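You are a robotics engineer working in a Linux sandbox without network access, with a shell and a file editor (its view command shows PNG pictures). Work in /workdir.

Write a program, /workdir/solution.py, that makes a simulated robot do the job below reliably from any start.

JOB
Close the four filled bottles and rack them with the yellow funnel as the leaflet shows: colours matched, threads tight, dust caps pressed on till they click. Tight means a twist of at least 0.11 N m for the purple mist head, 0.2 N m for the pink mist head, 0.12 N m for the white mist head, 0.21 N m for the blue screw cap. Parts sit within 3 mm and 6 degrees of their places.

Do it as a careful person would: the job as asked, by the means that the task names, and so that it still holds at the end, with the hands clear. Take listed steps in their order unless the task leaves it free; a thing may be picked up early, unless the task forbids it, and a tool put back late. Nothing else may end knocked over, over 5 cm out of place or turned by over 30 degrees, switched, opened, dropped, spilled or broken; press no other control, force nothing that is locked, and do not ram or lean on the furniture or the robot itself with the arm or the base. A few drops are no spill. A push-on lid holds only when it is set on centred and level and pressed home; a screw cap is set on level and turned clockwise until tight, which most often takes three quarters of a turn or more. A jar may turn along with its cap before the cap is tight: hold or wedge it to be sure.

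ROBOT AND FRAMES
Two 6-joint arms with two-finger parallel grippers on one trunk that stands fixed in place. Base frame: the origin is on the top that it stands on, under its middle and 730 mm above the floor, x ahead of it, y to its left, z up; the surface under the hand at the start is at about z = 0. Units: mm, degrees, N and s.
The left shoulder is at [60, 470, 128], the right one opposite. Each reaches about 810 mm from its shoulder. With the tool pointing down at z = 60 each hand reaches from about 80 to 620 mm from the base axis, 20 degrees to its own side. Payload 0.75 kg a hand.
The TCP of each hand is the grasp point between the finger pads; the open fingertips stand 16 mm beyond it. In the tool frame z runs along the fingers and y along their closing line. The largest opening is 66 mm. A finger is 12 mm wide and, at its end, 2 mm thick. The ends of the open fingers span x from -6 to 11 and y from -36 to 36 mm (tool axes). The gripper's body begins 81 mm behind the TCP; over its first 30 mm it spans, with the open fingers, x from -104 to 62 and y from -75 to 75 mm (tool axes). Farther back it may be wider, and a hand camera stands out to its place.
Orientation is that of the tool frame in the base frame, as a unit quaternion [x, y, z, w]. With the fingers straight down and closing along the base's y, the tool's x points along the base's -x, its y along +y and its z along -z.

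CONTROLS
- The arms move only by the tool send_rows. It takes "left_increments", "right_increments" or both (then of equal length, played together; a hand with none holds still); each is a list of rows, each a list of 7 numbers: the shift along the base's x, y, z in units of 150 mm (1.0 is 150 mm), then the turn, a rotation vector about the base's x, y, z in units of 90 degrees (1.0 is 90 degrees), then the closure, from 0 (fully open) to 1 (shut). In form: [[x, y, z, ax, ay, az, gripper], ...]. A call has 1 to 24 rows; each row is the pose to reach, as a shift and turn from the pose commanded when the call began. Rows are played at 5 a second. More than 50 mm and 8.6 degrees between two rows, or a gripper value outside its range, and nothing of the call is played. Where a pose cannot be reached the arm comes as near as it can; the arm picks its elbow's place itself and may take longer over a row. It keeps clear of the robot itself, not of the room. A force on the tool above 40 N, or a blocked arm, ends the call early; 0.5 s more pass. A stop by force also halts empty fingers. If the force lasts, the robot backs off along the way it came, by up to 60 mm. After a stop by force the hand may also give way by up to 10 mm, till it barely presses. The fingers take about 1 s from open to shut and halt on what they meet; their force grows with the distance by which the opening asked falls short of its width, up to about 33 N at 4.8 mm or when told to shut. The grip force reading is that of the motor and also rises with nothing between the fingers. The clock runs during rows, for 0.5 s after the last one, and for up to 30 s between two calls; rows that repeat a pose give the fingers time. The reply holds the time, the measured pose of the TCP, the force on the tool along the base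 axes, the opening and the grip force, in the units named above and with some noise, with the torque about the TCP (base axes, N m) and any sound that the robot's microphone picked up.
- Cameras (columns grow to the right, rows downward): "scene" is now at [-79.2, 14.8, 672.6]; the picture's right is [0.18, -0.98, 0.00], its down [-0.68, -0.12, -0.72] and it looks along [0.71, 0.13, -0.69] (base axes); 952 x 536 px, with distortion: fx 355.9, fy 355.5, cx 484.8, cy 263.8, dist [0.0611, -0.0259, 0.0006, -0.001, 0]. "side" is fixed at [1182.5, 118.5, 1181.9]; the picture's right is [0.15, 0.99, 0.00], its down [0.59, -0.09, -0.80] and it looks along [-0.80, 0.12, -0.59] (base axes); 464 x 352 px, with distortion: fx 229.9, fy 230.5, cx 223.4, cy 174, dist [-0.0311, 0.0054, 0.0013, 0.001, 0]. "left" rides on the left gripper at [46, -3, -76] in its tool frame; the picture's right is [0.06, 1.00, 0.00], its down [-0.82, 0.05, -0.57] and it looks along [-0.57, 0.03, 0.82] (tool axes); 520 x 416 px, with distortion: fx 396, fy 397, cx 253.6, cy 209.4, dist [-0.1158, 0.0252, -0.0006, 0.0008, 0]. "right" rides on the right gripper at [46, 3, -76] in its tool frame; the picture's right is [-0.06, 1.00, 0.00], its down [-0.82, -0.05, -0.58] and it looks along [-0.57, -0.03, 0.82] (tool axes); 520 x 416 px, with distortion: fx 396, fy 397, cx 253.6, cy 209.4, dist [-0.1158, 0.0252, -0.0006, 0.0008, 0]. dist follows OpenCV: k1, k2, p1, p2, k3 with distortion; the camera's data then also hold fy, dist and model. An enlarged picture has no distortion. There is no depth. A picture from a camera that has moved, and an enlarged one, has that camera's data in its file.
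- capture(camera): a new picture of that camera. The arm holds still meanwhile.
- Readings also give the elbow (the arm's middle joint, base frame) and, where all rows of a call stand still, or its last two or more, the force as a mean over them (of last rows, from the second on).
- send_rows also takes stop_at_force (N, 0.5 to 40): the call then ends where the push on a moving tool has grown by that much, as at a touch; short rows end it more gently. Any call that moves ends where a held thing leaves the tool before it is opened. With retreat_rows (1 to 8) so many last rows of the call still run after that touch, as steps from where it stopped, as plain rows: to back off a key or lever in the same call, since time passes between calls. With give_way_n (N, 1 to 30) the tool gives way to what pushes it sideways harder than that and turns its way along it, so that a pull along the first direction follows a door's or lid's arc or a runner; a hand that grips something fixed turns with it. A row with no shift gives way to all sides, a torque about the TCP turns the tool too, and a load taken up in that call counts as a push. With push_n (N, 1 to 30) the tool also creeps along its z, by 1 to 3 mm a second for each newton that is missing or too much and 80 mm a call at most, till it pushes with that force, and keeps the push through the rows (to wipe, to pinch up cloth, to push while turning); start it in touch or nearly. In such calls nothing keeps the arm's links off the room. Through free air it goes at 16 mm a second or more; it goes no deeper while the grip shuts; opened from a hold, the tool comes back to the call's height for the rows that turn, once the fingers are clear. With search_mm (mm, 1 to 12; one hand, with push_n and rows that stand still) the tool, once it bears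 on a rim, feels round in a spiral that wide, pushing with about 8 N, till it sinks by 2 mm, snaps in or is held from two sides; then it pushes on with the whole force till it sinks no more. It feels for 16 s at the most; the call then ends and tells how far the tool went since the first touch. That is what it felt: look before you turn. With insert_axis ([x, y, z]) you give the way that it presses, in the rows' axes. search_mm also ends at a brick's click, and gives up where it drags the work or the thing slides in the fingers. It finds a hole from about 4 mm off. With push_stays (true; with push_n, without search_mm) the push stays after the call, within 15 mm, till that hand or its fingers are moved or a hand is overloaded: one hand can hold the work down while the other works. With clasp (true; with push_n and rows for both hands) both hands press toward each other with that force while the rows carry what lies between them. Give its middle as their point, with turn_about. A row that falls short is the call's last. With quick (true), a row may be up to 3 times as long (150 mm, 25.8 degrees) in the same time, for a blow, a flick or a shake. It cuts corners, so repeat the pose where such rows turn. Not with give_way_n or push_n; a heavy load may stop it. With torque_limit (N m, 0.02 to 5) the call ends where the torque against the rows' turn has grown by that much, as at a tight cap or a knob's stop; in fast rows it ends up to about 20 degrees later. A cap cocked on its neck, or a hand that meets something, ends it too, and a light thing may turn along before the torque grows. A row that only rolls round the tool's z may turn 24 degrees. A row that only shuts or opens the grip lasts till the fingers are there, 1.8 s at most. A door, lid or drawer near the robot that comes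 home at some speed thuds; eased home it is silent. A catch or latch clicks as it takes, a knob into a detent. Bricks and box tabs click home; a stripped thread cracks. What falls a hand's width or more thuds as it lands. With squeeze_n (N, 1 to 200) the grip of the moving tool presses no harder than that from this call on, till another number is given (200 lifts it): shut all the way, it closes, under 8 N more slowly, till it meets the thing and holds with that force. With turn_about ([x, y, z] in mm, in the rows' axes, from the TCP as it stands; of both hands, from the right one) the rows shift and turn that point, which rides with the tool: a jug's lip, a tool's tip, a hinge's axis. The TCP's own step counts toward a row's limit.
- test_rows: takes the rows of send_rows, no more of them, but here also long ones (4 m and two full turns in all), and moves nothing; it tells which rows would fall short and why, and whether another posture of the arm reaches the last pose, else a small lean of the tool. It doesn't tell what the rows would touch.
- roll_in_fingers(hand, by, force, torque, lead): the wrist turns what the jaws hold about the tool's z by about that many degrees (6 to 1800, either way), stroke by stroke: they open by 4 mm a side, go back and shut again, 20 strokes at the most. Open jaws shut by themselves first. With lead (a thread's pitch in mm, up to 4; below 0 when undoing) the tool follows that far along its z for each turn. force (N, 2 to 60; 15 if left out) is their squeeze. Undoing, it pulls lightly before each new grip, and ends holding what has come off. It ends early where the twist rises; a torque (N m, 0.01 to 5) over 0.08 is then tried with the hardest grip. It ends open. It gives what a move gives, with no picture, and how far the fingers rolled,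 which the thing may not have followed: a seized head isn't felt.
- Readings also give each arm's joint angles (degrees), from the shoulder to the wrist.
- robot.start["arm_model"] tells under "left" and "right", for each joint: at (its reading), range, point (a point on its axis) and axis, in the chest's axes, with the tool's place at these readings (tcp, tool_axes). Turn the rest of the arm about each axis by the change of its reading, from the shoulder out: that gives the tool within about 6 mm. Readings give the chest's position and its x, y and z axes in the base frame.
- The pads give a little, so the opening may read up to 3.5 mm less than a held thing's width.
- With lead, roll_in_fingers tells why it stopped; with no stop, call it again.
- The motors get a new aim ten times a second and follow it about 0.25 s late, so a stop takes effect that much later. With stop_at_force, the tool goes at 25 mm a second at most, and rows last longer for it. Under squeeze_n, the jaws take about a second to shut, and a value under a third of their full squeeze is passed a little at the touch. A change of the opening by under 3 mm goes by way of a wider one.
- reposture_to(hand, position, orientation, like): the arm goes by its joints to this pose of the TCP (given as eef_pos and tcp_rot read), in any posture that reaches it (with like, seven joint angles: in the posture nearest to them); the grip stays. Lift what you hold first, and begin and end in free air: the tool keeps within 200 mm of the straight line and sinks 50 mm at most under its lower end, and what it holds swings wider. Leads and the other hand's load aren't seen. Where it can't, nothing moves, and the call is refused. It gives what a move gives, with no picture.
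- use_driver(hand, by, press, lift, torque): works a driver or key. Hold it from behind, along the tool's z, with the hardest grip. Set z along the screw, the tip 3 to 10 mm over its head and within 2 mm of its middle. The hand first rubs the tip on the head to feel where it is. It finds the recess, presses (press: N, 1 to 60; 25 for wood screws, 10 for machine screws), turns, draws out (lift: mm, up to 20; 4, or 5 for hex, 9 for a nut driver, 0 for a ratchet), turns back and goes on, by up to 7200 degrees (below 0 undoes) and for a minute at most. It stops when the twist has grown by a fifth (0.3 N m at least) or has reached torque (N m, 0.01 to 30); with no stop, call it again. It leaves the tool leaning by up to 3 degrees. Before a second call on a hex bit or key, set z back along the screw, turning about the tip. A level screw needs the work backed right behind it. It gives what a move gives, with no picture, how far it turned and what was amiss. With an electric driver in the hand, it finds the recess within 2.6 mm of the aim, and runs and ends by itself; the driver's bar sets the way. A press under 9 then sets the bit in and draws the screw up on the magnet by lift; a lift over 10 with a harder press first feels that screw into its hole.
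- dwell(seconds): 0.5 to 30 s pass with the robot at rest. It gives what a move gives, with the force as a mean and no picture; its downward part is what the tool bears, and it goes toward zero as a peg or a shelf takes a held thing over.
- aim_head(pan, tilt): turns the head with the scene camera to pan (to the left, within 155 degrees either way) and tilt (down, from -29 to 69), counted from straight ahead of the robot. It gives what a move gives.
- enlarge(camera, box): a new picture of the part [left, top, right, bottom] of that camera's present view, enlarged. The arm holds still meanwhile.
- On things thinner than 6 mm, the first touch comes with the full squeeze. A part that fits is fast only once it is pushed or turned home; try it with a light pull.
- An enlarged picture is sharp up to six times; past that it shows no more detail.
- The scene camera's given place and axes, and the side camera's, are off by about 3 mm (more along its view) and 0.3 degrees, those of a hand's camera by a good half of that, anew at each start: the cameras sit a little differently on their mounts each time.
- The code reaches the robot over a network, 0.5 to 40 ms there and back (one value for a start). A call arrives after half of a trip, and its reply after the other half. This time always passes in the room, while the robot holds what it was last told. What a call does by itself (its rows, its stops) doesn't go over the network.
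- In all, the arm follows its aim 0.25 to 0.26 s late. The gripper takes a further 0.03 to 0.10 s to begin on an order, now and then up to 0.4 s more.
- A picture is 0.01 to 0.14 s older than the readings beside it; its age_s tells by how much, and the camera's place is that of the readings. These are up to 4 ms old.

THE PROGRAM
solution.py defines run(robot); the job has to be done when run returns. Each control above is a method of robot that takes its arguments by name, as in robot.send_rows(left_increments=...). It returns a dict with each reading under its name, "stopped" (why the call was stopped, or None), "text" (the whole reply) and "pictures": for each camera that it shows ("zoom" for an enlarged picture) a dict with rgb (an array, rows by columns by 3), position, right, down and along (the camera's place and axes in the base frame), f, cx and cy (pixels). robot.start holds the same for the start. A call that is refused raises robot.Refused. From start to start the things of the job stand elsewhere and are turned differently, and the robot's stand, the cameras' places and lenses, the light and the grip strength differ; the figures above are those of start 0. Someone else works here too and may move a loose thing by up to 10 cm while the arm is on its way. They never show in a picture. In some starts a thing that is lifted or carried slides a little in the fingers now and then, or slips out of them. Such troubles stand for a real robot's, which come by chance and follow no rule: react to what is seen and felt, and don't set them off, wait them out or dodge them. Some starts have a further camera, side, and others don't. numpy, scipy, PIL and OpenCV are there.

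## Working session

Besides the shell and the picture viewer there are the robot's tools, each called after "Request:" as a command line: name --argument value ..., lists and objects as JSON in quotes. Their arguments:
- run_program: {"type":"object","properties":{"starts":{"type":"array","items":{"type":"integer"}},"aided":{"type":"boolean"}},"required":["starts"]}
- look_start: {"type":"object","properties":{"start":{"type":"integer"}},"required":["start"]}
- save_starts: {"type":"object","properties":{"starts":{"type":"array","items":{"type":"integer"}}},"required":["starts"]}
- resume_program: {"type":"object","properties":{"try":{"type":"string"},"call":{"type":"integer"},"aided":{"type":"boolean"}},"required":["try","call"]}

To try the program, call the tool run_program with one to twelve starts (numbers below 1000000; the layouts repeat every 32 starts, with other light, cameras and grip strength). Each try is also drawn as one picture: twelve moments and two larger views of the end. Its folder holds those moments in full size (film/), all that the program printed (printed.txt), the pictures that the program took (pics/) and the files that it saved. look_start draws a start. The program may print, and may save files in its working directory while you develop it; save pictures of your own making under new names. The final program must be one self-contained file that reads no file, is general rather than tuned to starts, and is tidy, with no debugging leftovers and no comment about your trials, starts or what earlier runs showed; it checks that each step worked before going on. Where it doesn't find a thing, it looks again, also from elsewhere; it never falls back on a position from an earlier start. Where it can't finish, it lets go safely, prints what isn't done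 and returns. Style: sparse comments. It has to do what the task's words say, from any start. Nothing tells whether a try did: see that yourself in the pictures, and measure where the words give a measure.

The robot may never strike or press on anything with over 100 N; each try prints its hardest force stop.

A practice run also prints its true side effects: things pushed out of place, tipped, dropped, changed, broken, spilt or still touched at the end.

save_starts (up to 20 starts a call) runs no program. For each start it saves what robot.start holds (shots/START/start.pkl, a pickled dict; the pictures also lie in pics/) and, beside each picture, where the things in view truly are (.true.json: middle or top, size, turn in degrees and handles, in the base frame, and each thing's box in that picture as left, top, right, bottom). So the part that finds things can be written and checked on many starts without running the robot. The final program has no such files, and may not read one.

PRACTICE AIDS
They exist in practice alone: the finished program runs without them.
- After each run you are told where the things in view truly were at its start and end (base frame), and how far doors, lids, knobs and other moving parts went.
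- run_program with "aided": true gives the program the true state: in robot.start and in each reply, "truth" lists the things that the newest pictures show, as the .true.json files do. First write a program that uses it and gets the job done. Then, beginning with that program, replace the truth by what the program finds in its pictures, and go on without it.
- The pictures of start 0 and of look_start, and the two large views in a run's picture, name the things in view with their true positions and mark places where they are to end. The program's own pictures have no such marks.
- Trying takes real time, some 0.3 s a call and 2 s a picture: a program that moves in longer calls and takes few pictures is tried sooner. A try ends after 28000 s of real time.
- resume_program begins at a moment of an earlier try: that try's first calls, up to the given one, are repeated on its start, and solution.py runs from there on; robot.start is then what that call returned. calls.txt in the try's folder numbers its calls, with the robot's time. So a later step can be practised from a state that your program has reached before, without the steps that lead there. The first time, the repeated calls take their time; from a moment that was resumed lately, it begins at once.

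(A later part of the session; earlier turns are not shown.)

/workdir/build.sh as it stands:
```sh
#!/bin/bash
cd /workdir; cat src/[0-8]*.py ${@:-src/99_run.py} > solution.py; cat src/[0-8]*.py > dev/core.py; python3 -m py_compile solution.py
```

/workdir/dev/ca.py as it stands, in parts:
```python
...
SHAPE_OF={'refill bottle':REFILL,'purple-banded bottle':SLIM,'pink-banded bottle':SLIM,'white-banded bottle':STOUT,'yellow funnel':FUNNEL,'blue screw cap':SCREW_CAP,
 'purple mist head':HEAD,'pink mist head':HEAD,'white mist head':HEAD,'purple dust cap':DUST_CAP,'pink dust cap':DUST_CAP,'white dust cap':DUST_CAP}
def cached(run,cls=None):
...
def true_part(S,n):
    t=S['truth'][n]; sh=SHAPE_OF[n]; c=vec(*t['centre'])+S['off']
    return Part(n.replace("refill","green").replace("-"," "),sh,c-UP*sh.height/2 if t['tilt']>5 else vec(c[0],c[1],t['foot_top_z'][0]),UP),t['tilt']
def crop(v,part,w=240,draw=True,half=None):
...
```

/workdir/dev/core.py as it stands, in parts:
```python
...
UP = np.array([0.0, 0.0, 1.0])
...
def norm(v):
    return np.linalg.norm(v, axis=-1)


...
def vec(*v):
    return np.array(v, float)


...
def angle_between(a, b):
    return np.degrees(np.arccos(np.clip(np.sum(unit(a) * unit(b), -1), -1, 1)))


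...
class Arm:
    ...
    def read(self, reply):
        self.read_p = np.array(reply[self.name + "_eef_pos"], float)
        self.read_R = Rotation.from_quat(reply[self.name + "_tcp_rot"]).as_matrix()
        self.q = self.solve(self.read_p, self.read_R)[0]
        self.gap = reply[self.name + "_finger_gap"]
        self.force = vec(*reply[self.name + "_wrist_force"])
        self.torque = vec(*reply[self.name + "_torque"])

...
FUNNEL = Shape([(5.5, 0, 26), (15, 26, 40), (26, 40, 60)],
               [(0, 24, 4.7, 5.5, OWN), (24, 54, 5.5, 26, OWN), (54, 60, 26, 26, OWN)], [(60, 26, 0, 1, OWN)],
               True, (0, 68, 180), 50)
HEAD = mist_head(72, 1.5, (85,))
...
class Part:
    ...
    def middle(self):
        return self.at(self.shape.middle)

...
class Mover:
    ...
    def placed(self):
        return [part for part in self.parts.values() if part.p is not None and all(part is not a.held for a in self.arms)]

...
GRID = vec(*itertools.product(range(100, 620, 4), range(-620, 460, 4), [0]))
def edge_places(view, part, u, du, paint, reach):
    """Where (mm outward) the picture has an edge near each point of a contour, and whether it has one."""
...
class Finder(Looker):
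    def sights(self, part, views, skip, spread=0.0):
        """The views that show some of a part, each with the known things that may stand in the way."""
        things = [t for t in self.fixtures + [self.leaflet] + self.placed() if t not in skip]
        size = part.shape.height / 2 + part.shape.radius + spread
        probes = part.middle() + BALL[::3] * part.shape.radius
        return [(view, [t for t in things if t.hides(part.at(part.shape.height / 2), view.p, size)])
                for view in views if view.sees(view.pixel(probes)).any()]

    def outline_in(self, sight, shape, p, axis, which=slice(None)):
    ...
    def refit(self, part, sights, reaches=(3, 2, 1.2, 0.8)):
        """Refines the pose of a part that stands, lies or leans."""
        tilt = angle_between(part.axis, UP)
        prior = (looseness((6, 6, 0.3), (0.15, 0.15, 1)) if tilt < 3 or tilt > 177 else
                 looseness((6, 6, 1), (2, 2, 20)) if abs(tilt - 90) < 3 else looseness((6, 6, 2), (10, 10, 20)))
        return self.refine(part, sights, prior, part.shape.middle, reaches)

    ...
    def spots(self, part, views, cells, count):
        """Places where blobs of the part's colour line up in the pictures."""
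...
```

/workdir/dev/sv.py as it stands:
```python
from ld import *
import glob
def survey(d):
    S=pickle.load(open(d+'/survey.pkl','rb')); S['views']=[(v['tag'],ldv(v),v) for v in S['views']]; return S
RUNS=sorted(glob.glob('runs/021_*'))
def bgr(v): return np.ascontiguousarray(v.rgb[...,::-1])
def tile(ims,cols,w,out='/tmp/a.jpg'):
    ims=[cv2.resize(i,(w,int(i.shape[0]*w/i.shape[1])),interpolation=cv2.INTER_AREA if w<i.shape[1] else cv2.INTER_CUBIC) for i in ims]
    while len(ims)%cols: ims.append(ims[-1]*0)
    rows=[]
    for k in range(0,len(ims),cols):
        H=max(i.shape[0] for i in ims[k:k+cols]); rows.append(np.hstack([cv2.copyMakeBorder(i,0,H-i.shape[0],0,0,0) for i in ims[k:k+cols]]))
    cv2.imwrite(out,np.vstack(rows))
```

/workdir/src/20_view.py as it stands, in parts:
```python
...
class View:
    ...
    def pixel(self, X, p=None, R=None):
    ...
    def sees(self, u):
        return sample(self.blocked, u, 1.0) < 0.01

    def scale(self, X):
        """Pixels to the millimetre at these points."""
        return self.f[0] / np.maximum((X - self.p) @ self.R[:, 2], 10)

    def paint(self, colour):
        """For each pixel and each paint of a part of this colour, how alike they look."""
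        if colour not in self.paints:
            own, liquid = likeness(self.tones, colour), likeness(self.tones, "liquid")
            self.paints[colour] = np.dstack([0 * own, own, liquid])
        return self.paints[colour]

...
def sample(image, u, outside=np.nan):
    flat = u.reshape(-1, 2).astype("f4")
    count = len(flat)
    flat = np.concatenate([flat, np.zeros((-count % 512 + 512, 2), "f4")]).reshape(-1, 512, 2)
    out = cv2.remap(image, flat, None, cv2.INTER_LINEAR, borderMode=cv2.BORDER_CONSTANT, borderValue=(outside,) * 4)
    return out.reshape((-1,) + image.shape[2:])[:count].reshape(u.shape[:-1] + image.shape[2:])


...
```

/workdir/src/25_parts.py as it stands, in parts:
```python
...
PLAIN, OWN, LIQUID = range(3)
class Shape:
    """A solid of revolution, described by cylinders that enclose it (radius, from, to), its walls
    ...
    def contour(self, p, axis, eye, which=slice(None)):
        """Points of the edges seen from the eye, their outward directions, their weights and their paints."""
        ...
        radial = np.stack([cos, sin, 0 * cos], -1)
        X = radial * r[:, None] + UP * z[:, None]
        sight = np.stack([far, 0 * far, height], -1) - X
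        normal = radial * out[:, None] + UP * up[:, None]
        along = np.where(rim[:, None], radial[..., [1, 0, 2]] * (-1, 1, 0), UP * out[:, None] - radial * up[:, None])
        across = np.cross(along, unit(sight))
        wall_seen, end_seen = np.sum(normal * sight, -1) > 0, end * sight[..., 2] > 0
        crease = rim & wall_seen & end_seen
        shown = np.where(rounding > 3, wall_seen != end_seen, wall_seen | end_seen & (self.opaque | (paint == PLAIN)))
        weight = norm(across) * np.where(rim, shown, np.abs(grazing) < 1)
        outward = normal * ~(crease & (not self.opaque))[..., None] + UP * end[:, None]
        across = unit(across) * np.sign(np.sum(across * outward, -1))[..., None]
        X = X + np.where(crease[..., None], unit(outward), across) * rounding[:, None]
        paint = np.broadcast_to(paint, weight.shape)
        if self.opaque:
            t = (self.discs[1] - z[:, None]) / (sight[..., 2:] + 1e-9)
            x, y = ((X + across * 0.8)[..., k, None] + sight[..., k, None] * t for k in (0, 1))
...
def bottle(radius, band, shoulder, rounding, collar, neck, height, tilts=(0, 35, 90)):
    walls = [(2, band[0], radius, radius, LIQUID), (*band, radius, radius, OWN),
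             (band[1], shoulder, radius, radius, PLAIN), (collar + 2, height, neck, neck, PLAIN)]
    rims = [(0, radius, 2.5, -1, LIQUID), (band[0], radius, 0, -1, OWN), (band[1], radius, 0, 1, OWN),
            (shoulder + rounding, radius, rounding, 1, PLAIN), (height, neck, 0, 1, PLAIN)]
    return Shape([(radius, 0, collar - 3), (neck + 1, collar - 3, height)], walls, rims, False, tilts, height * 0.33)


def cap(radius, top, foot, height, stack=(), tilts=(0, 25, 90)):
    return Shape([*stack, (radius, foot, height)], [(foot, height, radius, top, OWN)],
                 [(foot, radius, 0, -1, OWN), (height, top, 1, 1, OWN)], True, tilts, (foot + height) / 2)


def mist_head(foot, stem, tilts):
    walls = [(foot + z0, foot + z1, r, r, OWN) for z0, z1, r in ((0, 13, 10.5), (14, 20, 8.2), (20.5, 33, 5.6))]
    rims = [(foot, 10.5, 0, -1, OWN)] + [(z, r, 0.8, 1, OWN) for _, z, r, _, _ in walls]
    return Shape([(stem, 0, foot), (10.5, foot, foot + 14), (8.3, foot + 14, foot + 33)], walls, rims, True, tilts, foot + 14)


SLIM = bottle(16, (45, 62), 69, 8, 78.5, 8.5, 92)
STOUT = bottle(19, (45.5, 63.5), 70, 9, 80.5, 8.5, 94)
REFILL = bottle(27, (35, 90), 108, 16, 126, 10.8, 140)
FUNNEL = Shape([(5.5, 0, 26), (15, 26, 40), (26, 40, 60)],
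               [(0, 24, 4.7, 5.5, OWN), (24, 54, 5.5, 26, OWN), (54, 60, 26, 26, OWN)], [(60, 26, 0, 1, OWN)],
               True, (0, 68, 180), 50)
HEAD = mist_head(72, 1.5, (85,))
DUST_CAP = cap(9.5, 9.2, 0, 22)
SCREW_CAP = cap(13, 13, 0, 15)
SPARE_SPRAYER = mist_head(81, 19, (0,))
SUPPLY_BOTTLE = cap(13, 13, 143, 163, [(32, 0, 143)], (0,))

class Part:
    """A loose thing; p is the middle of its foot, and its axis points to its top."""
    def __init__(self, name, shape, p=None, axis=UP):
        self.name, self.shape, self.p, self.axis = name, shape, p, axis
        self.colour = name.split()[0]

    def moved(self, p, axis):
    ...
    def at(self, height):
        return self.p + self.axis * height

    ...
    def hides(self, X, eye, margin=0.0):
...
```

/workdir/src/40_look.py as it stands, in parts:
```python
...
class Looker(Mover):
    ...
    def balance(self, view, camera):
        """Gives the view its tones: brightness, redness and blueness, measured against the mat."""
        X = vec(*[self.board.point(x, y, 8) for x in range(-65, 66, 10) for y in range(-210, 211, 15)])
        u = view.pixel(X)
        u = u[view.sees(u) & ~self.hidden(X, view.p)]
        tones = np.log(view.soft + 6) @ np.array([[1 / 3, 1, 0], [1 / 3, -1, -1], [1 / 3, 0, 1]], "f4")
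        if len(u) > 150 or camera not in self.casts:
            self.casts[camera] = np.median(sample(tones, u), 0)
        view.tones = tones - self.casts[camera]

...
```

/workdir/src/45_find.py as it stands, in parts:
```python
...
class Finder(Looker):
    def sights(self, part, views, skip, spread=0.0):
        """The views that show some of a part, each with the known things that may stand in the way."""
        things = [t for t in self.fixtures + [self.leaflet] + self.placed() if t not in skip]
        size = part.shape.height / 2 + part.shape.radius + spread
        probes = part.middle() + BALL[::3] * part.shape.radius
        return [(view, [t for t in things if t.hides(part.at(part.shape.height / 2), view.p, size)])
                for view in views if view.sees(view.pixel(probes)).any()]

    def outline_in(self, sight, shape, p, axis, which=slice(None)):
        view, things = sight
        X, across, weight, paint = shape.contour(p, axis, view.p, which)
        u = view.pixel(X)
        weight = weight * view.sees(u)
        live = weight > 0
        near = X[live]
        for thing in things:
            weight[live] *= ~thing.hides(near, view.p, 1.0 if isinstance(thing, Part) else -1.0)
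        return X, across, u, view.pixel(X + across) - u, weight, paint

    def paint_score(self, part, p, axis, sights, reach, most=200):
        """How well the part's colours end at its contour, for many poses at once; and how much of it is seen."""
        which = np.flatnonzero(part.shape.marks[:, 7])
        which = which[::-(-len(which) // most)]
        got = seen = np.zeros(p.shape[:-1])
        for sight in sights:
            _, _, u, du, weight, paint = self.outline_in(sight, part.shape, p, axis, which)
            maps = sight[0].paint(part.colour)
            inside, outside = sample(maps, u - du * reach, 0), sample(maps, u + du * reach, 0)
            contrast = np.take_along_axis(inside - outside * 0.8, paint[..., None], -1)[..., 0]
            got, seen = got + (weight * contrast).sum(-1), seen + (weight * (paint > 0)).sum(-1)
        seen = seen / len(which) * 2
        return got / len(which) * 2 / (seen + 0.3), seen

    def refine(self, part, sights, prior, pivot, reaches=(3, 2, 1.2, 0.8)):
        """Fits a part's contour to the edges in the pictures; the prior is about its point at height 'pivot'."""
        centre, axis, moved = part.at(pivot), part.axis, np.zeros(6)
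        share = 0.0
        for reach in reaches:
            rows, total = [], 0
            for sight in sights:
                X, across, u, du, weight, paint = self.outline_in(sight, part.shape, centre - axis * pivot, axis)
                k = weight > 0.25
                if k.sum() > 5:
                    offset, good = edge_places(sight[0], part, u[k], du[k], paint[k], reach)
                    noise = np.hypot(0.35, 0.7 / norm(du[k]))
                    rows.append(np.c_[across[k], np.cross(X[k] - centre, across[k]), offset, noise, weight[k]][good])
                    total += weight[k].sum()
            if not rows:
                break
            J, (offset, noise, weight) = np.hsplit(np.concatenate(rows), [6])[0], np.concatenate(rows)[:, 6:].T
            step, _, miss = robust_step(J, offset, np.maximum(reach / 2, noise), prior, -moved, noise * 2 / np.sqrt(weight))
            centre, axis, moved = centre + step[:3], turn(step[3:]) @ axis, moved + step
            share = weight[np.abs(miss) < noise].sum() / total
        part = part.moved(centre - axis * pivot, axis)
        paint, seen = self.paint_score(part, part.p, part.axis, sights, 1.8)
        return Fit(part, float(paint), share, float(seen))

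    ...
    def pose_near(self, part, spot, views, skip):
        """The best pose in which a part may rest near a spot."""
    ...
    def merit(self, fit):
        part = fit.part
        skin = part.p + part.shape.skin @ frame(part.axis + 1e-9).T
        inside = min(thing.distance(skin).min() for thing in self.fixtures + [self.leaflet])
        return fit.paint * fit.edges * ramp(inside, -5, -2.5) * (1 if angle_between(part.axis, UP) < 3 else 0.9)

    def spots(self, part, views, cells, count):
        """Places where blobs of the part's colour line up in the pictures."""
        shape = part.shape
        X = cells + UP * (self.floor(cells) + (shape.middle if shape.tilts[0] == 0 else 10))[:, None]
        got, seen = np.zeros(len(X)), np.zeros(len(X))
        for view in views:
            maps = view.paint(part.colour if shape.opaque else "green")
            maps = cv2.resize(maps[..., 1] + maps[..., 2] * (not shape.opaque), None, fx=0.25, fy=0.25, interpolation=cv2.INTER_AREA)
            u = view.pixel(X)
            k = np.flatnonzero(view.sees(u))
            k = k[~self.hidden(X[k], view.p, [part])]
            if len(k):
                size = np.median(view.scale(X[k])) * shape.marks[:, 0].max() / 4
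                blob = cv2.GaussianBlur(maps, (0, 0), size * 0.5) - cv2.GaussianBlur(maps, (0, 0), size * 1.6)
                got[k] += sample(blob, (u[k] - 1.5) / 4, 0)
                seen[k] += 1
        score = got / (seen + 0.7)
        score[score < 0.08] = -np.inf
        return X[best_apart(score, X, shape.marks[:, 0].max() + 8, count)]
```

```bash
cd /workdir && sed -i 's/np.median(sample(tones, u), 0)/np.nanmedian(sample(tones, u), 0)/' src/40_look.py && ./build.sh && cat > /tmp/a.py <<'E'
from ca import *
for run in RUNS[:3]:
    B,V,S=cached(run); print(B.casts,[np.isnan(v.tones).any() for v in V])
V=[v for v in V if v.tag in('tile','hand')]
tile([(np.dstack([v.paint('white')[...,1],v.paint('white')[...,2],v.paint('pink')[...,1]])*255).astype('u1') for v in V[:8]],4,480)
P,t=true_part(S,'pink-banded bottle'); print(P.p,B.spots(P,V,GRID,12))
E
./py /tmp/a.py
```

```text
{'scene': array([ 4.63, -0.08, -0.11], dtype=float32), 'right': array([ 4.5 , -0.02, -0.15], dtype=float32), 'left': array([ 4.86, -0.01, -0.14], dtype=float32)} [np.False_, np.False_, np.False_, np.False_, np.False_, np.False_, np.False_, np.False_, np.False_, np.False_, np.False_, np.False_, np.False_]
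{'scene': array([ 4.62, -0.05, -0.09], dtype=float32), 'right': array([ 4.58, -0.03, -0.12], dtype=float32), 'left': array([ 4.8 , -0.09, -0.06], dtype=float32)} [np.False_, np.False_, np.False_, np.False_, np.False_, np.False_, np.False_, np.False_, np.False_, np.False_, np.False_, np.False_, np.False_, np.False_, np.False_]
{'scene': array([ 4.71,  0.05, -0.18], dtype=float32), 'right': array([ 4.82,  0.06, -0.18], dtype=float32), 'left': array([ 4.63,  0.01, -0.15], dtype=float32)} [np.False_, np.False_, np.False_, np.False_, np.False_, np.False_, np.False_, np.False_, np.False_, np.False_, np.False_, np.False_, np.False_, np.False_, np.False_]
[495.23 -83.45   0.  ] [[ 348.   -172.     38.36]
 [ 288.    424.     30.36]
 [ 324.   -160.     38.36]
 [ 452.     64.     30.36]
 [ 308.   -180.     38.36]
 [ 208.    352.     30.36]
 [ 312.     60.     38.36]
 [ 484.    -88.     30.36]
 [ 288.     56.     38.36]
 [ 424.   -468.     30.36]
 [ 420.   -492.     30.36]
 [ 228.    336.     30.36]]
```

View /tmp/a.jpg

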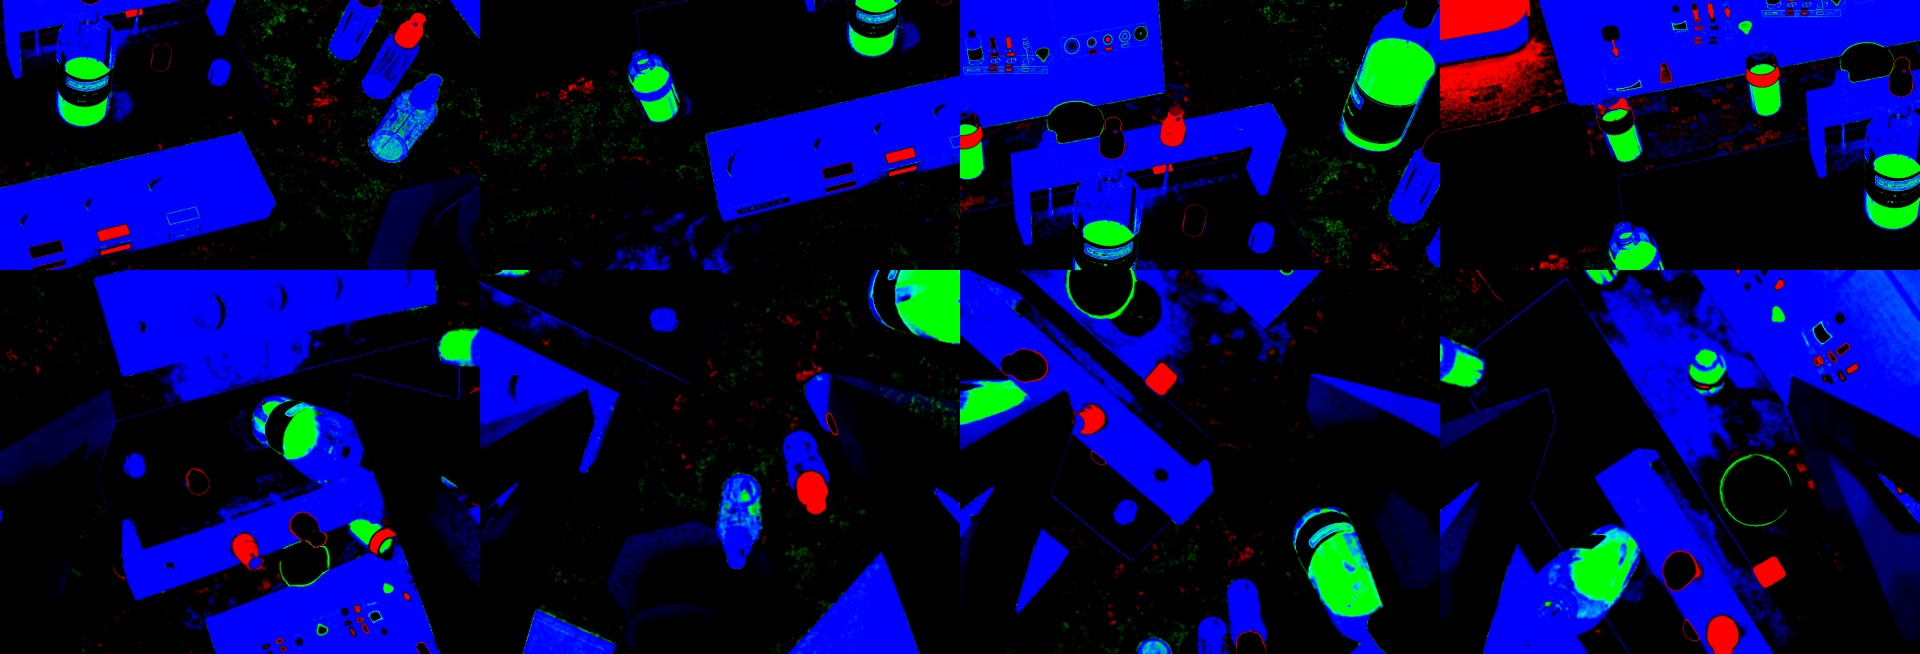

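```bash
cd /workdir && cat > dev/shp.py <<'E'
from ca import *
R={}
for run in RUNS:
    B,V,S=cached(run); V=[v for v in V if v.tag!='over']
    for n in SHAPE_OF:
        if n in S['truth']: P,t=true_part(S,n); P.tilt=t; B.parts[n]=P
    for n,P in B.parts.items():
        if P.tilt>5: continue
        si=B.sights(P,V,[P]); F=B.refit(P,si,(5,3,2,1.2,.8)); Q=F.part
        R.setdefault(n.split()[-1]+str(P.shape.radius),{}).setdefault('fit',[]).append((F.paint,F.edges))
        for s in si:
            if s[0].scale(Q.p)<1.5: continue
            X,ac,u,du,w,pa=B.outline_in(s,Q.shape,Q.p,Q.axis); k=w>.4
            if k.sum()<5: continue
            o,g=edge_places(s[0],Q,u[k],du[k],pa[k],2.5); M=Q.shape.marks[k]
            for m,oo,gg,a in zip(M,o,g,ac[k]):
                if m[6]==0: key='wall r%.0f z%d'%(m[0] if Q.shape is not FUNNEL else 0,m[1]//15*15 if Q.shape is not HEAD else 0)
                else: key='rim z%.0f %s'%(m[1]+m[6]*m[2],'near' if np.cos(m[3])>.5 else 'far' if np.cos(m[3])<-.5 else 'side')
                R[n.split()[-1]+str(P.shape.radius)].setdefault(key,[]).append(oo if gg else np.nan)
for k,d in R.items():
    print(k,np.percentile(d.pop('fit'),[10,50],axis=0).T.ravel())
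    print('   ',*['%s: %.2f±%.2f %d%% |'%(kk,np.nanmedian(v),np.nanmedian(np.abs(v-np.nanmedian(v))),100*np.isfinite(v).mean()) for kk,v in sorted(d.items()) if len(v)>15])
E
./py dev/shp.py
```

```text
bottle27.0 [0.16 0.23 0.48 0.52]
    rim z0 near: -0.88±0.47 100% | rim z0 side: -0.67±0.55 100% | rim z124 far: -0.35±0.59 100% | rim z124 side: -0.56±0.23 100% | rim z140 far: -0.18±0.34 100% | rim z140 near: -0.07±0.40 100% | rim z140 side: -0.34±0.59 100% | rim z35 near: -1.84±0.29 85% | rim z35 side: -0.68±0.32 100% | rim z90 near: -0.45±1.23 58% | rim z90 side: -0.18±0.65 100% | wall r11 z120: 0.20±0.26 100% | wall r11 z135: -0.19±0.77 100% | wall r27 z0: -0.91±0.92 100% | wall r27 z105: -0.13±0.11 100% | wall r27 z15: -0.88±0.88 100% | wall r27 z30: -0.27±0.29 100% | wall r27 z45: -0.11±0.21 100% | wall r27 z60: -0.11±0.24 100% | wall r27 z75: -0.05±0.11 100% | wall r27 z90: -0.05±0.10 100% |
bottle16.0 [0.45 0.53 0.7  0.73]
    rim z0 near: 0.04±0.20 99% | rim z0 side: -0.88±0.77 100% | rim z45 near: -0.11±0.12 99% | rim z45 side: 0.16±0.19 100% | rim z62 near: 0.62±0.15 99% | rim z62 side: 0.27±0.45 100% | rim z77 far: 0.31±0.52 99% | rim z77 side: 0.05±0.22 100% | rim z92 far: 0.05±0.17 100% | rim z92 near: -0.20±0.28 100% | rim z92 side: -0.06±0.59 100% | wall r16 z0: -1.18±0.88 100% | wall r16 z15: -0.99±0.72 100% | wall r16 z30: 0.01±0.15 100% | wall r16 z45: 0.22±0.11 100% | wall r16 z60: -0.00±0.25 100% | wall r8 z75: 0.45±0.62 100% | wall r8 z90: 0.15±0.47 100% |
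bottle19.0 [0.44 0.5  0.65 0.79]
    rim z0 near: -0.84±0.50 100% | rim z0 side: -0.06±0.16 100% | rim z46 near: 0.05±0.06 98% | rim z46 side: 0.42±0.24 100% | rim z64 near: 0.02±0.07 95% | rim z64 side: 0.06±0.28 100% | rim z79 far: -0.10±0.13 99% | rim z79 side: -0.08±0.10 100% | rim z94 far: 0.35±0.13 100% | rim z94 near: 0.17±0.20 100% | rim z94 side: 0.09±0.97 100% | wall r19 z0: 0.18±0.10 100% | wall r19 z15: 0.09±0.15 97% | wall r19 z30: 0.13±0.13 100% | wall r19 z45: 0.44±0.11 99% | wall r19 z60: 0.28±0.20 100% | wall r8 z75: 0.57±0.67 100% | wall r8 z90: 0.57±0.16 100% |
funnel26.0 [0.75 0.83 0.63 0.73]
    rim z60 far: -0.08±0.23 100% | rim z60 near: -0.03±0.22 100% | rim z60 side: 0.01±0.16 100% | wall r0 z0: 0.41±0.05 100% | wall r0 z15: 0.39±0.12 100% | wall r0 z30: 0.16±0.06 100% | wall r0 z45: -0.05±0.13 100% |
cap13 [0.78 0.91 0.83 0.86]
    rim z0 near: -0.21±0.08 100% | rim z0 side: -0.26±0.08 100% | rim z15 far: -0.13±0.06 100% | rim z15 near: -0.04±0.10 100% | rim z15 side: -0.18±0.12 100% | wall r13 z0: -0.25±0.15 100% |
head10.5 [0.29 0.83 0.71 0.75]
    rim z105 far: 0.04±0.07 100% | rim z105 near: 0.66±0.13 100% | rim z105 side: 0.30±0.17 100% | rim z72 near: -0.06±0.08 99% | rim z72 side: -0.01±0.07 100% | rim z85 far: 0.58±0.15 99% | rim z85 near: -0.41±0.09 99% | rim z85 side: 0.12±0.25 99% | rim z92 far: 0.05±0.12 100% | rim z92 near: 0.31±0.07 99% | rim z92 side: 0.20±0.39 100% | wall r10 z0: 0.01±0.13 99% | wall r6 z0: 0.37±0.16 100% | wall r8 z0: 1.18±0.59 100% |
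cap9.5 [0.7  0.8  0.64 0.74]
    rim z0 near: 0.04±0.16 99% | rim z0 side: -0.09±0.23 98% | rim z22 far: 0.34±0.16 100% | rim z22 near: 0.48±0.21 99% | rim z22 side: 0.36±0.26 99% | wall r9 z0: -0.00±0.35 97% | wall r9 z15: 0.21±0.19 99% |
```

```bash
cd /workdir && python3 - <<'E'
s=open('src/25_parts.py').read()
s=s.replace('''walls = [(2, band[0], radius, radius, LIQUID), (*band, radius, radius, OWN),''','''walls = [(2, band[0], radius, radius, LIQUID), (*band, radius + 0.2, radius + 0.2, OWN),''')
s=s.replace('''(band[0], radius, 0, -1, OWN), (band[1], radius, 0, 1, OWN),
            (shoulder''','''(band[0], radius + 0.2, 0, -1, OWN), (band[1], radius + 0.2, 0, 1, OWN),
            (shoulder''')
s=s.replace('''def cap(radius, top, foot, height, stack=(), tilts=(0, 25, 90)):
    return Shape([*stack, (radius, foot, height)], [(foot, height, radius, top, OWN)],
                 [(foot, radius, 0, -1, OWN), (height, top, 1, 1, OWN)]''','''def cap(radius, foot, height, stack=(), tilts=(0, 25, 90)):
    return Shape([*stack, (radius, foot, height)], [(foot, height, radius, radius, OWN)],
                 [(foot, radius, 0, -1, OWN), (height, radius, 0.7, 1, OWN)]''')
s=s.replace('((0, 13, 10.5), (14, 20, 8.2), (20.5, 33, 5.6))','((0, 13.9, 10.5), (14, 19.8, 8.4), (20, 32.7, 6))')
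s=s.replace('(8.3, foot + 14','(8.4, foot + 14')
s=s.replace('SLIM = bottle(16, (45, 62), 69, 8, 78.5, 8.5, 92)','SLIM = bottle(16, (45.3, 62.7), 69, 8, 78.5, 8.8, 92)')
s=s.replace('STOUT = bottle(19, (45.5, 63.5), 70, 9, 80.5, 8.5, 94)','STOUT = bottle(19.1, (45.8, 63.3), 70, 9, 80.5, 8.8, 94)')
s=s.replace('REFILL = bottle(27, (35, 90), 108, 16, 126, 10.8, 140)','REFILL = bottle(26.8, (38, 90), 108, 17, 126, 10.8, 140)')
s=s.replace('(0, 24, 4.7, 5.5, OWN), (24, 54, 5.5, 26, OWN)','(0, 24, 5.1, 5.9, OWN), (24, 54, 5.9, 26, OWN)').replace('Shape([(5.5, 0, 26)','Shape([(5.9, 0, 26)')
s=s.replace('cap(9.5, 9.2, 0, 22)','cap(9.5, 0, 22)').replace('cap(13, 13, 0, 15)','cap(12.8, 0, 15)').replace('cap(13, 13, 143, 163,','cap(13, 143, 163,')
open('src/25_parts.py','w').write(s)
E
./build.sh; cat > /tmp/a.py <<'E'
from ca import *
ims=[]
for run in RUNS:
    B,V,S=cached(run); P,t=true_part(S,'refill bottle')
    if t>5: continue
    Q=B.refit(P,B.sights(P,V,[P]),(5,3,2,1.2,.8)).part
    v=max([v for v in V if v.tag in('tile','over')],key=lambda v:v.sees(v.pixel(np.array([Q.p,Q.at(140)]))).sum()+(v.tag=='tile')*.5); ims.append(crop(v,Q,380))
tile(ims,5,380)
E
./py /tmp/a.py
```

```text
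(no output)
```

View /tmp/a.jpg

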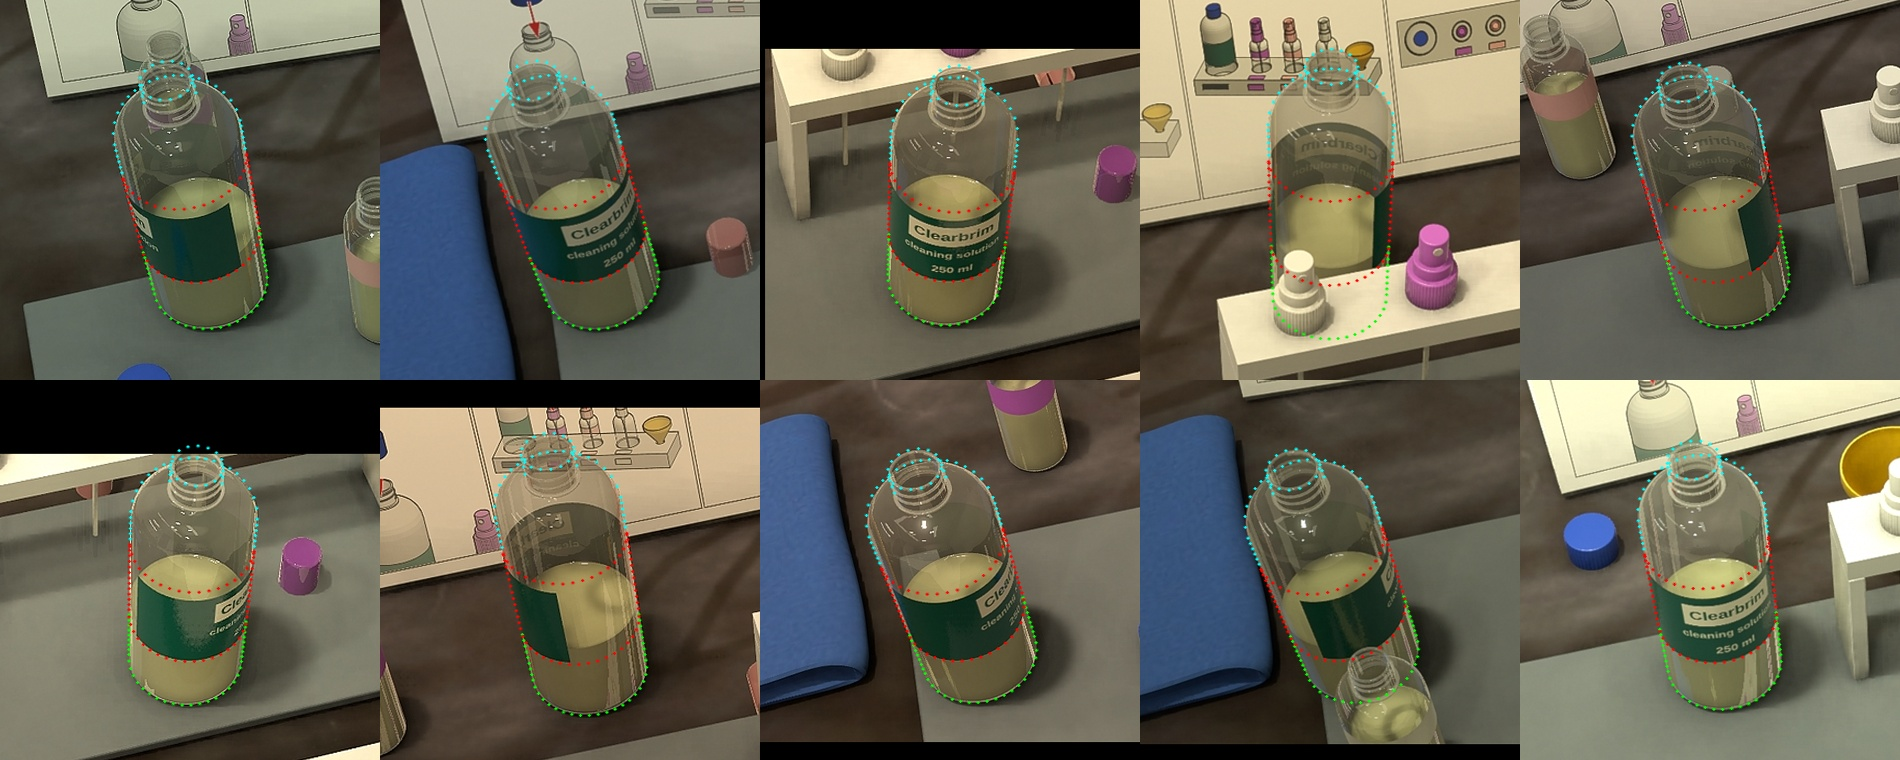

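```bash
cd /workdir && python3 - <<'E'
s=open('src/25_parts.py').read()
s=s.replace('REFILL = bottle(26.8, (38, 90), 108, 17, 126, 10.8, 140)','REFILL = bottle(26.8, (38, 84), 104, 21, 126, 10.8, 140)').replace('(0, radius, 2.5, -1, LIQUID)','(0, radius, radius / 7, -1, LIQUID)').replace('rounding > 3','rounding > 5')
s=s.replace('''        self.colour = name.split()[0]
''','''        self.colour = name.split()[0].split("-")[0].replace("refill", "green")
''')
open('src/25_parts.py','w').write(s)
s=open('src/45_find.py').read()
s=s.replace('''        return [(view, [t for t in things if t.hides(part.at(part.shape.height / 2), view.p, size)])
                for view in views if view.sees(view.pixel(probes)).any()]

    def outline_in(self, sight, shape, p, axis, which=slice(None)):
        view, things = sight
        X, across, weight, paint = shape.contour(p, axis, view.p, which)
        u = view.pixel(X)
        weight = weight * view.sees(u)
        live = weight > 0
        near = X[live]
        for thing in things:
            weight[live] *= ~thing.hides(near, view.p, 1.0 if isinstance(thing, Part) else -1.0)
''','''        centre = part.at(part.shape.height / 2)
        return [(view, [t for t in things if t.hides(2 * centre - view.p, view.p, size)])
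                for view in views if view.sees(view.pixel(probes)).any()]

    def outline_in(self, sight, part, p, axis, which=slice(None)):
        """A contour in a picture, without what is hidden or lies over a known thing of the same colour."""
        view, things = sight
        X, across, weight, paint = part.shape.contour(p, axis, view.p, which)
        u = view.pixel(X)
        weight = weight * view.sees(u)
        live = weight > 0
        near = X[live]
        for thing in things:
            loose = isinstance(thing, Part)
            alike = loose and thing.colour == part.colour
            weight[live] *= ~thing.hides(2 * near - view.p if alike else near, view.p, 1.0 if loose else -1.0)
''').replace('sight, part.shape, p, axis, which','sight, part, p, axis, which').replace('sight, part.shape, centre','sight, part, centre')
s=s.replace('''for thing in self.fixtures + [self.leaflet])
''','''for thing in self.fixtures + [self.leaflet] + self.placed()
                     if getattr(thing, "name", None) != part.name)
''')
s=s.replace('''            maps = view.paint(part.colour if shape.opaque else "green")
            maps = cv2.resize(maps[..., 1] + maps[..., 2] * (not shape.opaque), None, fx=0.25, fy=0.25, interpolation=cv2.INTER_AREA)
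''','''            _, maps, liquid = cv2.split(cv2.resize(view.paint(part.colour), None, fx=0.25, fy=0.25, interpolation=cv2.INTER_AREA))
            if not shape.opaque:
                maps = np.maximum(liquid, maps * cv2.GaussianBlur(liquid, (0, 0), 3) * 2.5)
''')
s+='''
    def search(self, parts, views, cells=GRID):
        """Gives the parts that show in the pictures their poses, the clearest first."""
        for enough in 0.4, 0.22:
            fits = []
            for part in (part for part in parts if part.p is None):
                for spot in self.spots(part, views, cells, 5):
                    fit = self.pose_near(part, spot, views, [])
                    if fit:
                        fits.append((self.merit(fit), part, fit.part))
                        if fits[-1][0] > 0.45:
                            break
            for merit, part, found in sorted(fits, key=lambda fit: -fit[0]):
                if part.p is None and merit > enough * 0.7:
                    fit = self.refit(found, self.sights(found, views, []), (1.2, 0.8))
                    if self.merit(fit) > enough:
                        part.p, part.axis, part.fit = fit.part.p, fit.part.axis, fit
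            self.dbg = fits
'''
open('src/45_find.py','w').write(s)
s=open('dev/ca.py').read()
s=s.replace('n.replace("refill","green").replace("-"," ")','n')
open('dev/ca.py','w').write(s)
E
sed -i 's/B.outline_in(s,Q.shape,/B.outline_in(s,Q,/' dev/shp.py
./build.sh; cat > dev/d1.py <<'E'
from ca import *
import sys
for run in [RUNS[int(a)] for a in sys.argv[1:]]:
    B,V,S=cached(run); V=[v for v in V if v.tag in('tile','hand')]; t0=time.time(); out=[]
    for n,sh in SHAPE_OF.items(): B.parts[n]=Part(n,sh) if sh is not HEAD else true_part(S,n)[0]
    for c in 'purple pink white green blue'.split(): B.parts[c+' spray head']=Part(c+' spray head',SPARE_SPRAYER)
    B.parts['teal cap']=Part('green cap',SUPPLY_BOTTLE)
    B.search(list(B.parts.values()),V)
    for n,P in B.parts.items():
        if P.shape is HEAD: continue
        T=S['truth'].get(n) or S['truth'].get(n.replace('head','button')); nm=n[:3]+n.split()[-1][:1]
        if P.p is None: out.append('%s MISSING(%s)'%(nm,['%.2f'%m for m,p,f in B.dbg if p is P])); continue
        e=-1 if T is None else norm((P.at(P.shape.height/2)-vec(*T['centre'])-S['off'])[:2 if 'spray' in n or 'teal' in n else 3]); t=angle_between(P.axis,UP); tt=T.get('tilt',0) if T else -1
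        out.append('%s %s%.2f*%.2f'%(nm,('E%.0f '%e if e>3.5 or e<0 else '')+('t%.0f/%d '%(t,tt) if t>3 or tt>3 else ''),P.fit.paint,P.fit.edges))
    print(run[-2:],'%.0fs'%(time.time()-t0),' | '.join(out),flush=True)
E
./py dev/d1.py 0 1 2 3 4 > /tmp/o1 2>&1 & ./py dev/d1.py 5 6 7 8 9 > /tmp/o2 2>&1; wait; cat /tmp/o1 /tmp/o2
```

```text
34 27s refb 0.42*0.66 | purb MISSING(['0.00', '0.19', '0.08', '0.20', '0.00']) | pinb 0.58*0.84 | whib 0.57*0.84 | yelf 0.85*0.81 | bluc 0.89*0.93 | purc 0.83*0.86 | pinc 0.80*0.86 | whic E130 t27/0 0.62*0.65 | purh 0.74*0.69 | pinh 0.81*0.86 | whih 0.46*0.59 | greh 0.44*0.93 | bluh MISSING(['0.00', '0.06', '0.05']) | teac 0.65*0.75
36 22s refb 0.43*0.68 | purb 0.47*0.81 | pinb t32/33 0.62*0.83 | whib 0.46*0.64 | yelf 0.83*0.83 | bluc 0.92*0.89 | purc 0.81*0.92 | pinc 0.80*0.84 | whic 0.83*0.90 | purh 0.75*0.70 | pinh 0.81*0.81 | whih 0.51*0.59 | greh E4 0.61*0.91 | bluh MISSING(['0.00', '0.00', '0.06', '0.05', '0.05']) | teac 0.67*0.76
37 36s refb 0.52*0.72 | purb 0.51*0.83 | pinb 0.53*0.72 | whib 0.51*0.82 | yelf 0.77*0.65 | bluc t25/30 0.75*0.79 | purc 0.83*0.81 | pinc t89/90 0.77*0.88 | whic 0.83*0.83 | purh 0.71*0.71 | pinh 0.81*0.83 | whih 0.46*0.58 | greh 0.59*0.90 | bluh MISSING(['0.06', '0.01', '0.05', '0.00', '0.03']) | teac 0.69*0.75
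43 31s refb MISSING(['0.20', '0.02', '0.06']) | purb 0.54*0.72 | pinb t38/39 0.61*0.82 | whib 0.48*0.87 | yelf MISSING(['0.05', '0.06', '0.04', '0.03']) | bluc 0.77*0.88 | purc 0.80*0.82 | pinc 0.89*0.90 | whic 0.78*0.82 | purh 0.78*0.79 | pinh 0.81*0.88 | whih 0.51*0.59 | greh 0.59*0.87 | bluh MISSING(['0.07', '0.00', '0.05', '0.04']) | teac 0.67*0.67
44 26s refb MISSING(['0.19', '0.04', '0.02']) | purb 0.54*0.83 | pinb 0.58*0.83 | whib 0.51*0.84 | yelf 0.83*0.73 | bluc 0.94*0.94 | purc t90/89 0.90*0.90 | pinc 0.72*0.80 | whic E469 t26/0 0.48*0.56 | purh 0.79*0.83 | pinh 0.81*0.84 | whih 0.53*0.68 | greh MISSING(['0.05', '0.02']) | bluh MISSING(['0.01', '0.00', '0.05', '0.03', '0.05']) | teac 0.67*0.74
46 28s refb 0.46*0.74 | purb 0.50*0.73 | pinb 0.55*0.81 | whib 0.62*0.84 | yelf 0.80*0.77 | bluc t90/90 0.87*0.86 | purc 0.83*0.81 | pinc 0.73*0.87 | whic t90/90 0.87*0.86 | purh 0.71*0.76 | pinh 0.77*0.83 | whih E790 0.45*0.49 | greh 0.57*0.91 | bluh MISSING(['0.00', '0.04', '0.01', '0.08', '0.05']) | teac 0.67*0.70
50 24s refb MISSING(['0.18', '0.10', '0.02']) | purb 0.61*0.89 | pinb E182 0.39*0.92 | whib 0.45*0.80 | yelf 0.86*0.78 | bluc t23/25 0.91*0.86 | purc 0.82*0.90 | pinc t91/90 0.77*0.80 | whic 0.81*0.83 | purh 0.81*0.83 | pinh 0.80*0.86 | whih 0.46*0.53 | greh E4 0.59*0.88 | bluh MISSING(['0.00', '0.04', '0.01', '0.05', '0.05']) | teac 0.68*0.78
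56 30s refb 0.45*0.66 | purb 0.51*0.82 | pinb 0.52*0.75 | whib 0.47*0.83 | yelf 0.82*0.82 | bluc 0.83*0.93 | purc t90/90 0.76*0.76 | pinc 0.89*0.92 | whic 0.91*0.85 | purh 0.77*0.80 | pinh 0.81*0.87 | whih 0.49*0.59 | greh 0.61*0.80 | bluh MISSING(['0.00', '0.00', '0.03', '0.06', '0.02']) | teac 0.67*0.68
59 30s refb MISSING(['0.20', '0.06']) | purb t38/39 0.60*0.85 | pinb 0.56*0.79 | whib 0.52*0.74 | yelf 0.76*0.73 | bluc 0.91*0.95 | purc 0.83*0.81 | pinc 0.85*0.91 | whic 0.85*0.90 | purh 0.73*0.75 | pinh 0.70*0.61 | whih 0.49*0.79 | greh 0.57*0.93 | bluh MISSING(['0.01', '0.00', '0.05', '0.02', '0.03']) | teac 0.68*0.79
63 27s refb 0.40*0.72 | purb 0.44*0.82 | pinb 0.48*0.91 | whib t33/34 0.59*0.80 | yelf 0.67*0.61 | bluc 0.80*0.87 | purc 0.81*0.88 | pinc 0.82*0.93 | whic t91/89 0.88*0.86 | purh 0.80*0.80 | pinh 0.79*0.81 | whih 0.50*0.65 | greh 0.61*0.93 | bluh MISSING(['0.00', '0.03', '0.02']) | teac 0.75*0.63
```

```bash
cd /workdir && cat > /tmp/a.py <<'E'
from ca import *
ims=[]
for r,n in (0,'white dust cap'),(0,'purple-banded bottle'),(4,'white dust cap'),(6,'pink-banded bottle'):
    B,V,S=cached(RUNS[r]); V=[v for v in V if v.tag in('tile','hand')]; P,t=true_part(S,n); print(n,P.p,B.rack.p)
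    vs=[v for v in V if np.isfinite(sample(v.grey,v.pixel(P.middle())))]
    F=B.refit(P,B.sights(P,V,[])); print(F[1:])
    ims+=([crop(v,P,230,half=60) for v in vs]+[np.zeros((230,230,3),'u1')]*6)[:6]
    Q=Part(n,P.shape); sp=B.spots(Q,V,GRID,5); print(sp)
    F=max([f for f in [B.pose_near(Q,s,V,[]) for s in sp] if f and norm(f.part.p-P.p)>20],key=B.merit); print(F.part.p,F[1:])
    vs=[v for v in V if v.sees(v.pixel(F.part.middle()))]; ims+=([crop(v,F.part,230,half=60) for v in vs]+[np.zeros((230,230,3),'u1')]*2)[:2]
tile(ims,8,230)
E
./py /tmp/a.py
```

```text
white dust cap [ 466.14 -226.21    0.  ] [ 213.14 -141.21    0.  ]
(0.5177679639833312, np.float64(0.6167325740416748), 2.109561839358757)
[[ 344. -464.   11.]
 [ 384. -352.   19.]
 [ 292. -476.   11.]
 [ 544. -368.   11.]
 [ 336.  356.   11.]]
[ 379.17 -358.06   17.26] (0.5267934242911542, np.float64(0.5150266661683882), 2.5098890658480175)
purple-banded bottle [491.14 -20.21   0.  ] [ 213.14 -141.21    0.  ]
(0.26414791041512636, np.float64(0.6233426303462837), 1.8458056194975914)
[[360.   -88.    38.36]
 [212.   184.    30.36]
 [212.   356.    30.36]
 [248.   192.    30.36]
 [388.    -8.    38.36]]
[232.82 338.43   8.02] (0.3288247094323385, np.float64(0.8220322871987912), 0.5240733091572403)
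white dust cap [523.56 -16.42   0.  ] [209.56 -89.42   0.  ]
(0.334032112507618, np.float64(0.842711007020727), 2.0431271537319207)
[[ 340. -416.   11.]
 [ 588.  148.   11.]
 [ 388. -292.   19.]
 [ 288. -424.   11.]
 [ 392. -536.   11.]]
[587.08 148.89   3.03] (0.5313388529514428, np.float64(0.6568360405348337), 0.9170037078419749)
pink-banded bottle [250.59 177.43   0.  ] [ 204.59 -134.57    0.  ]
(0.4341416561720506, np.float64(0.7569781490706938), 2.5170158416900366)
[[ 476.    -40.     30.36]
 [ 248.    180.     30.36]
 [ 488.   -272.     30.36]
 [ 208.    360.     30.36]
 [ 500.    -36.     30.36]]
[210.63 355.52   0.  ] (0.40574386456098016, np.float64(0.9583892127199672), 0.6460876246083702)
```

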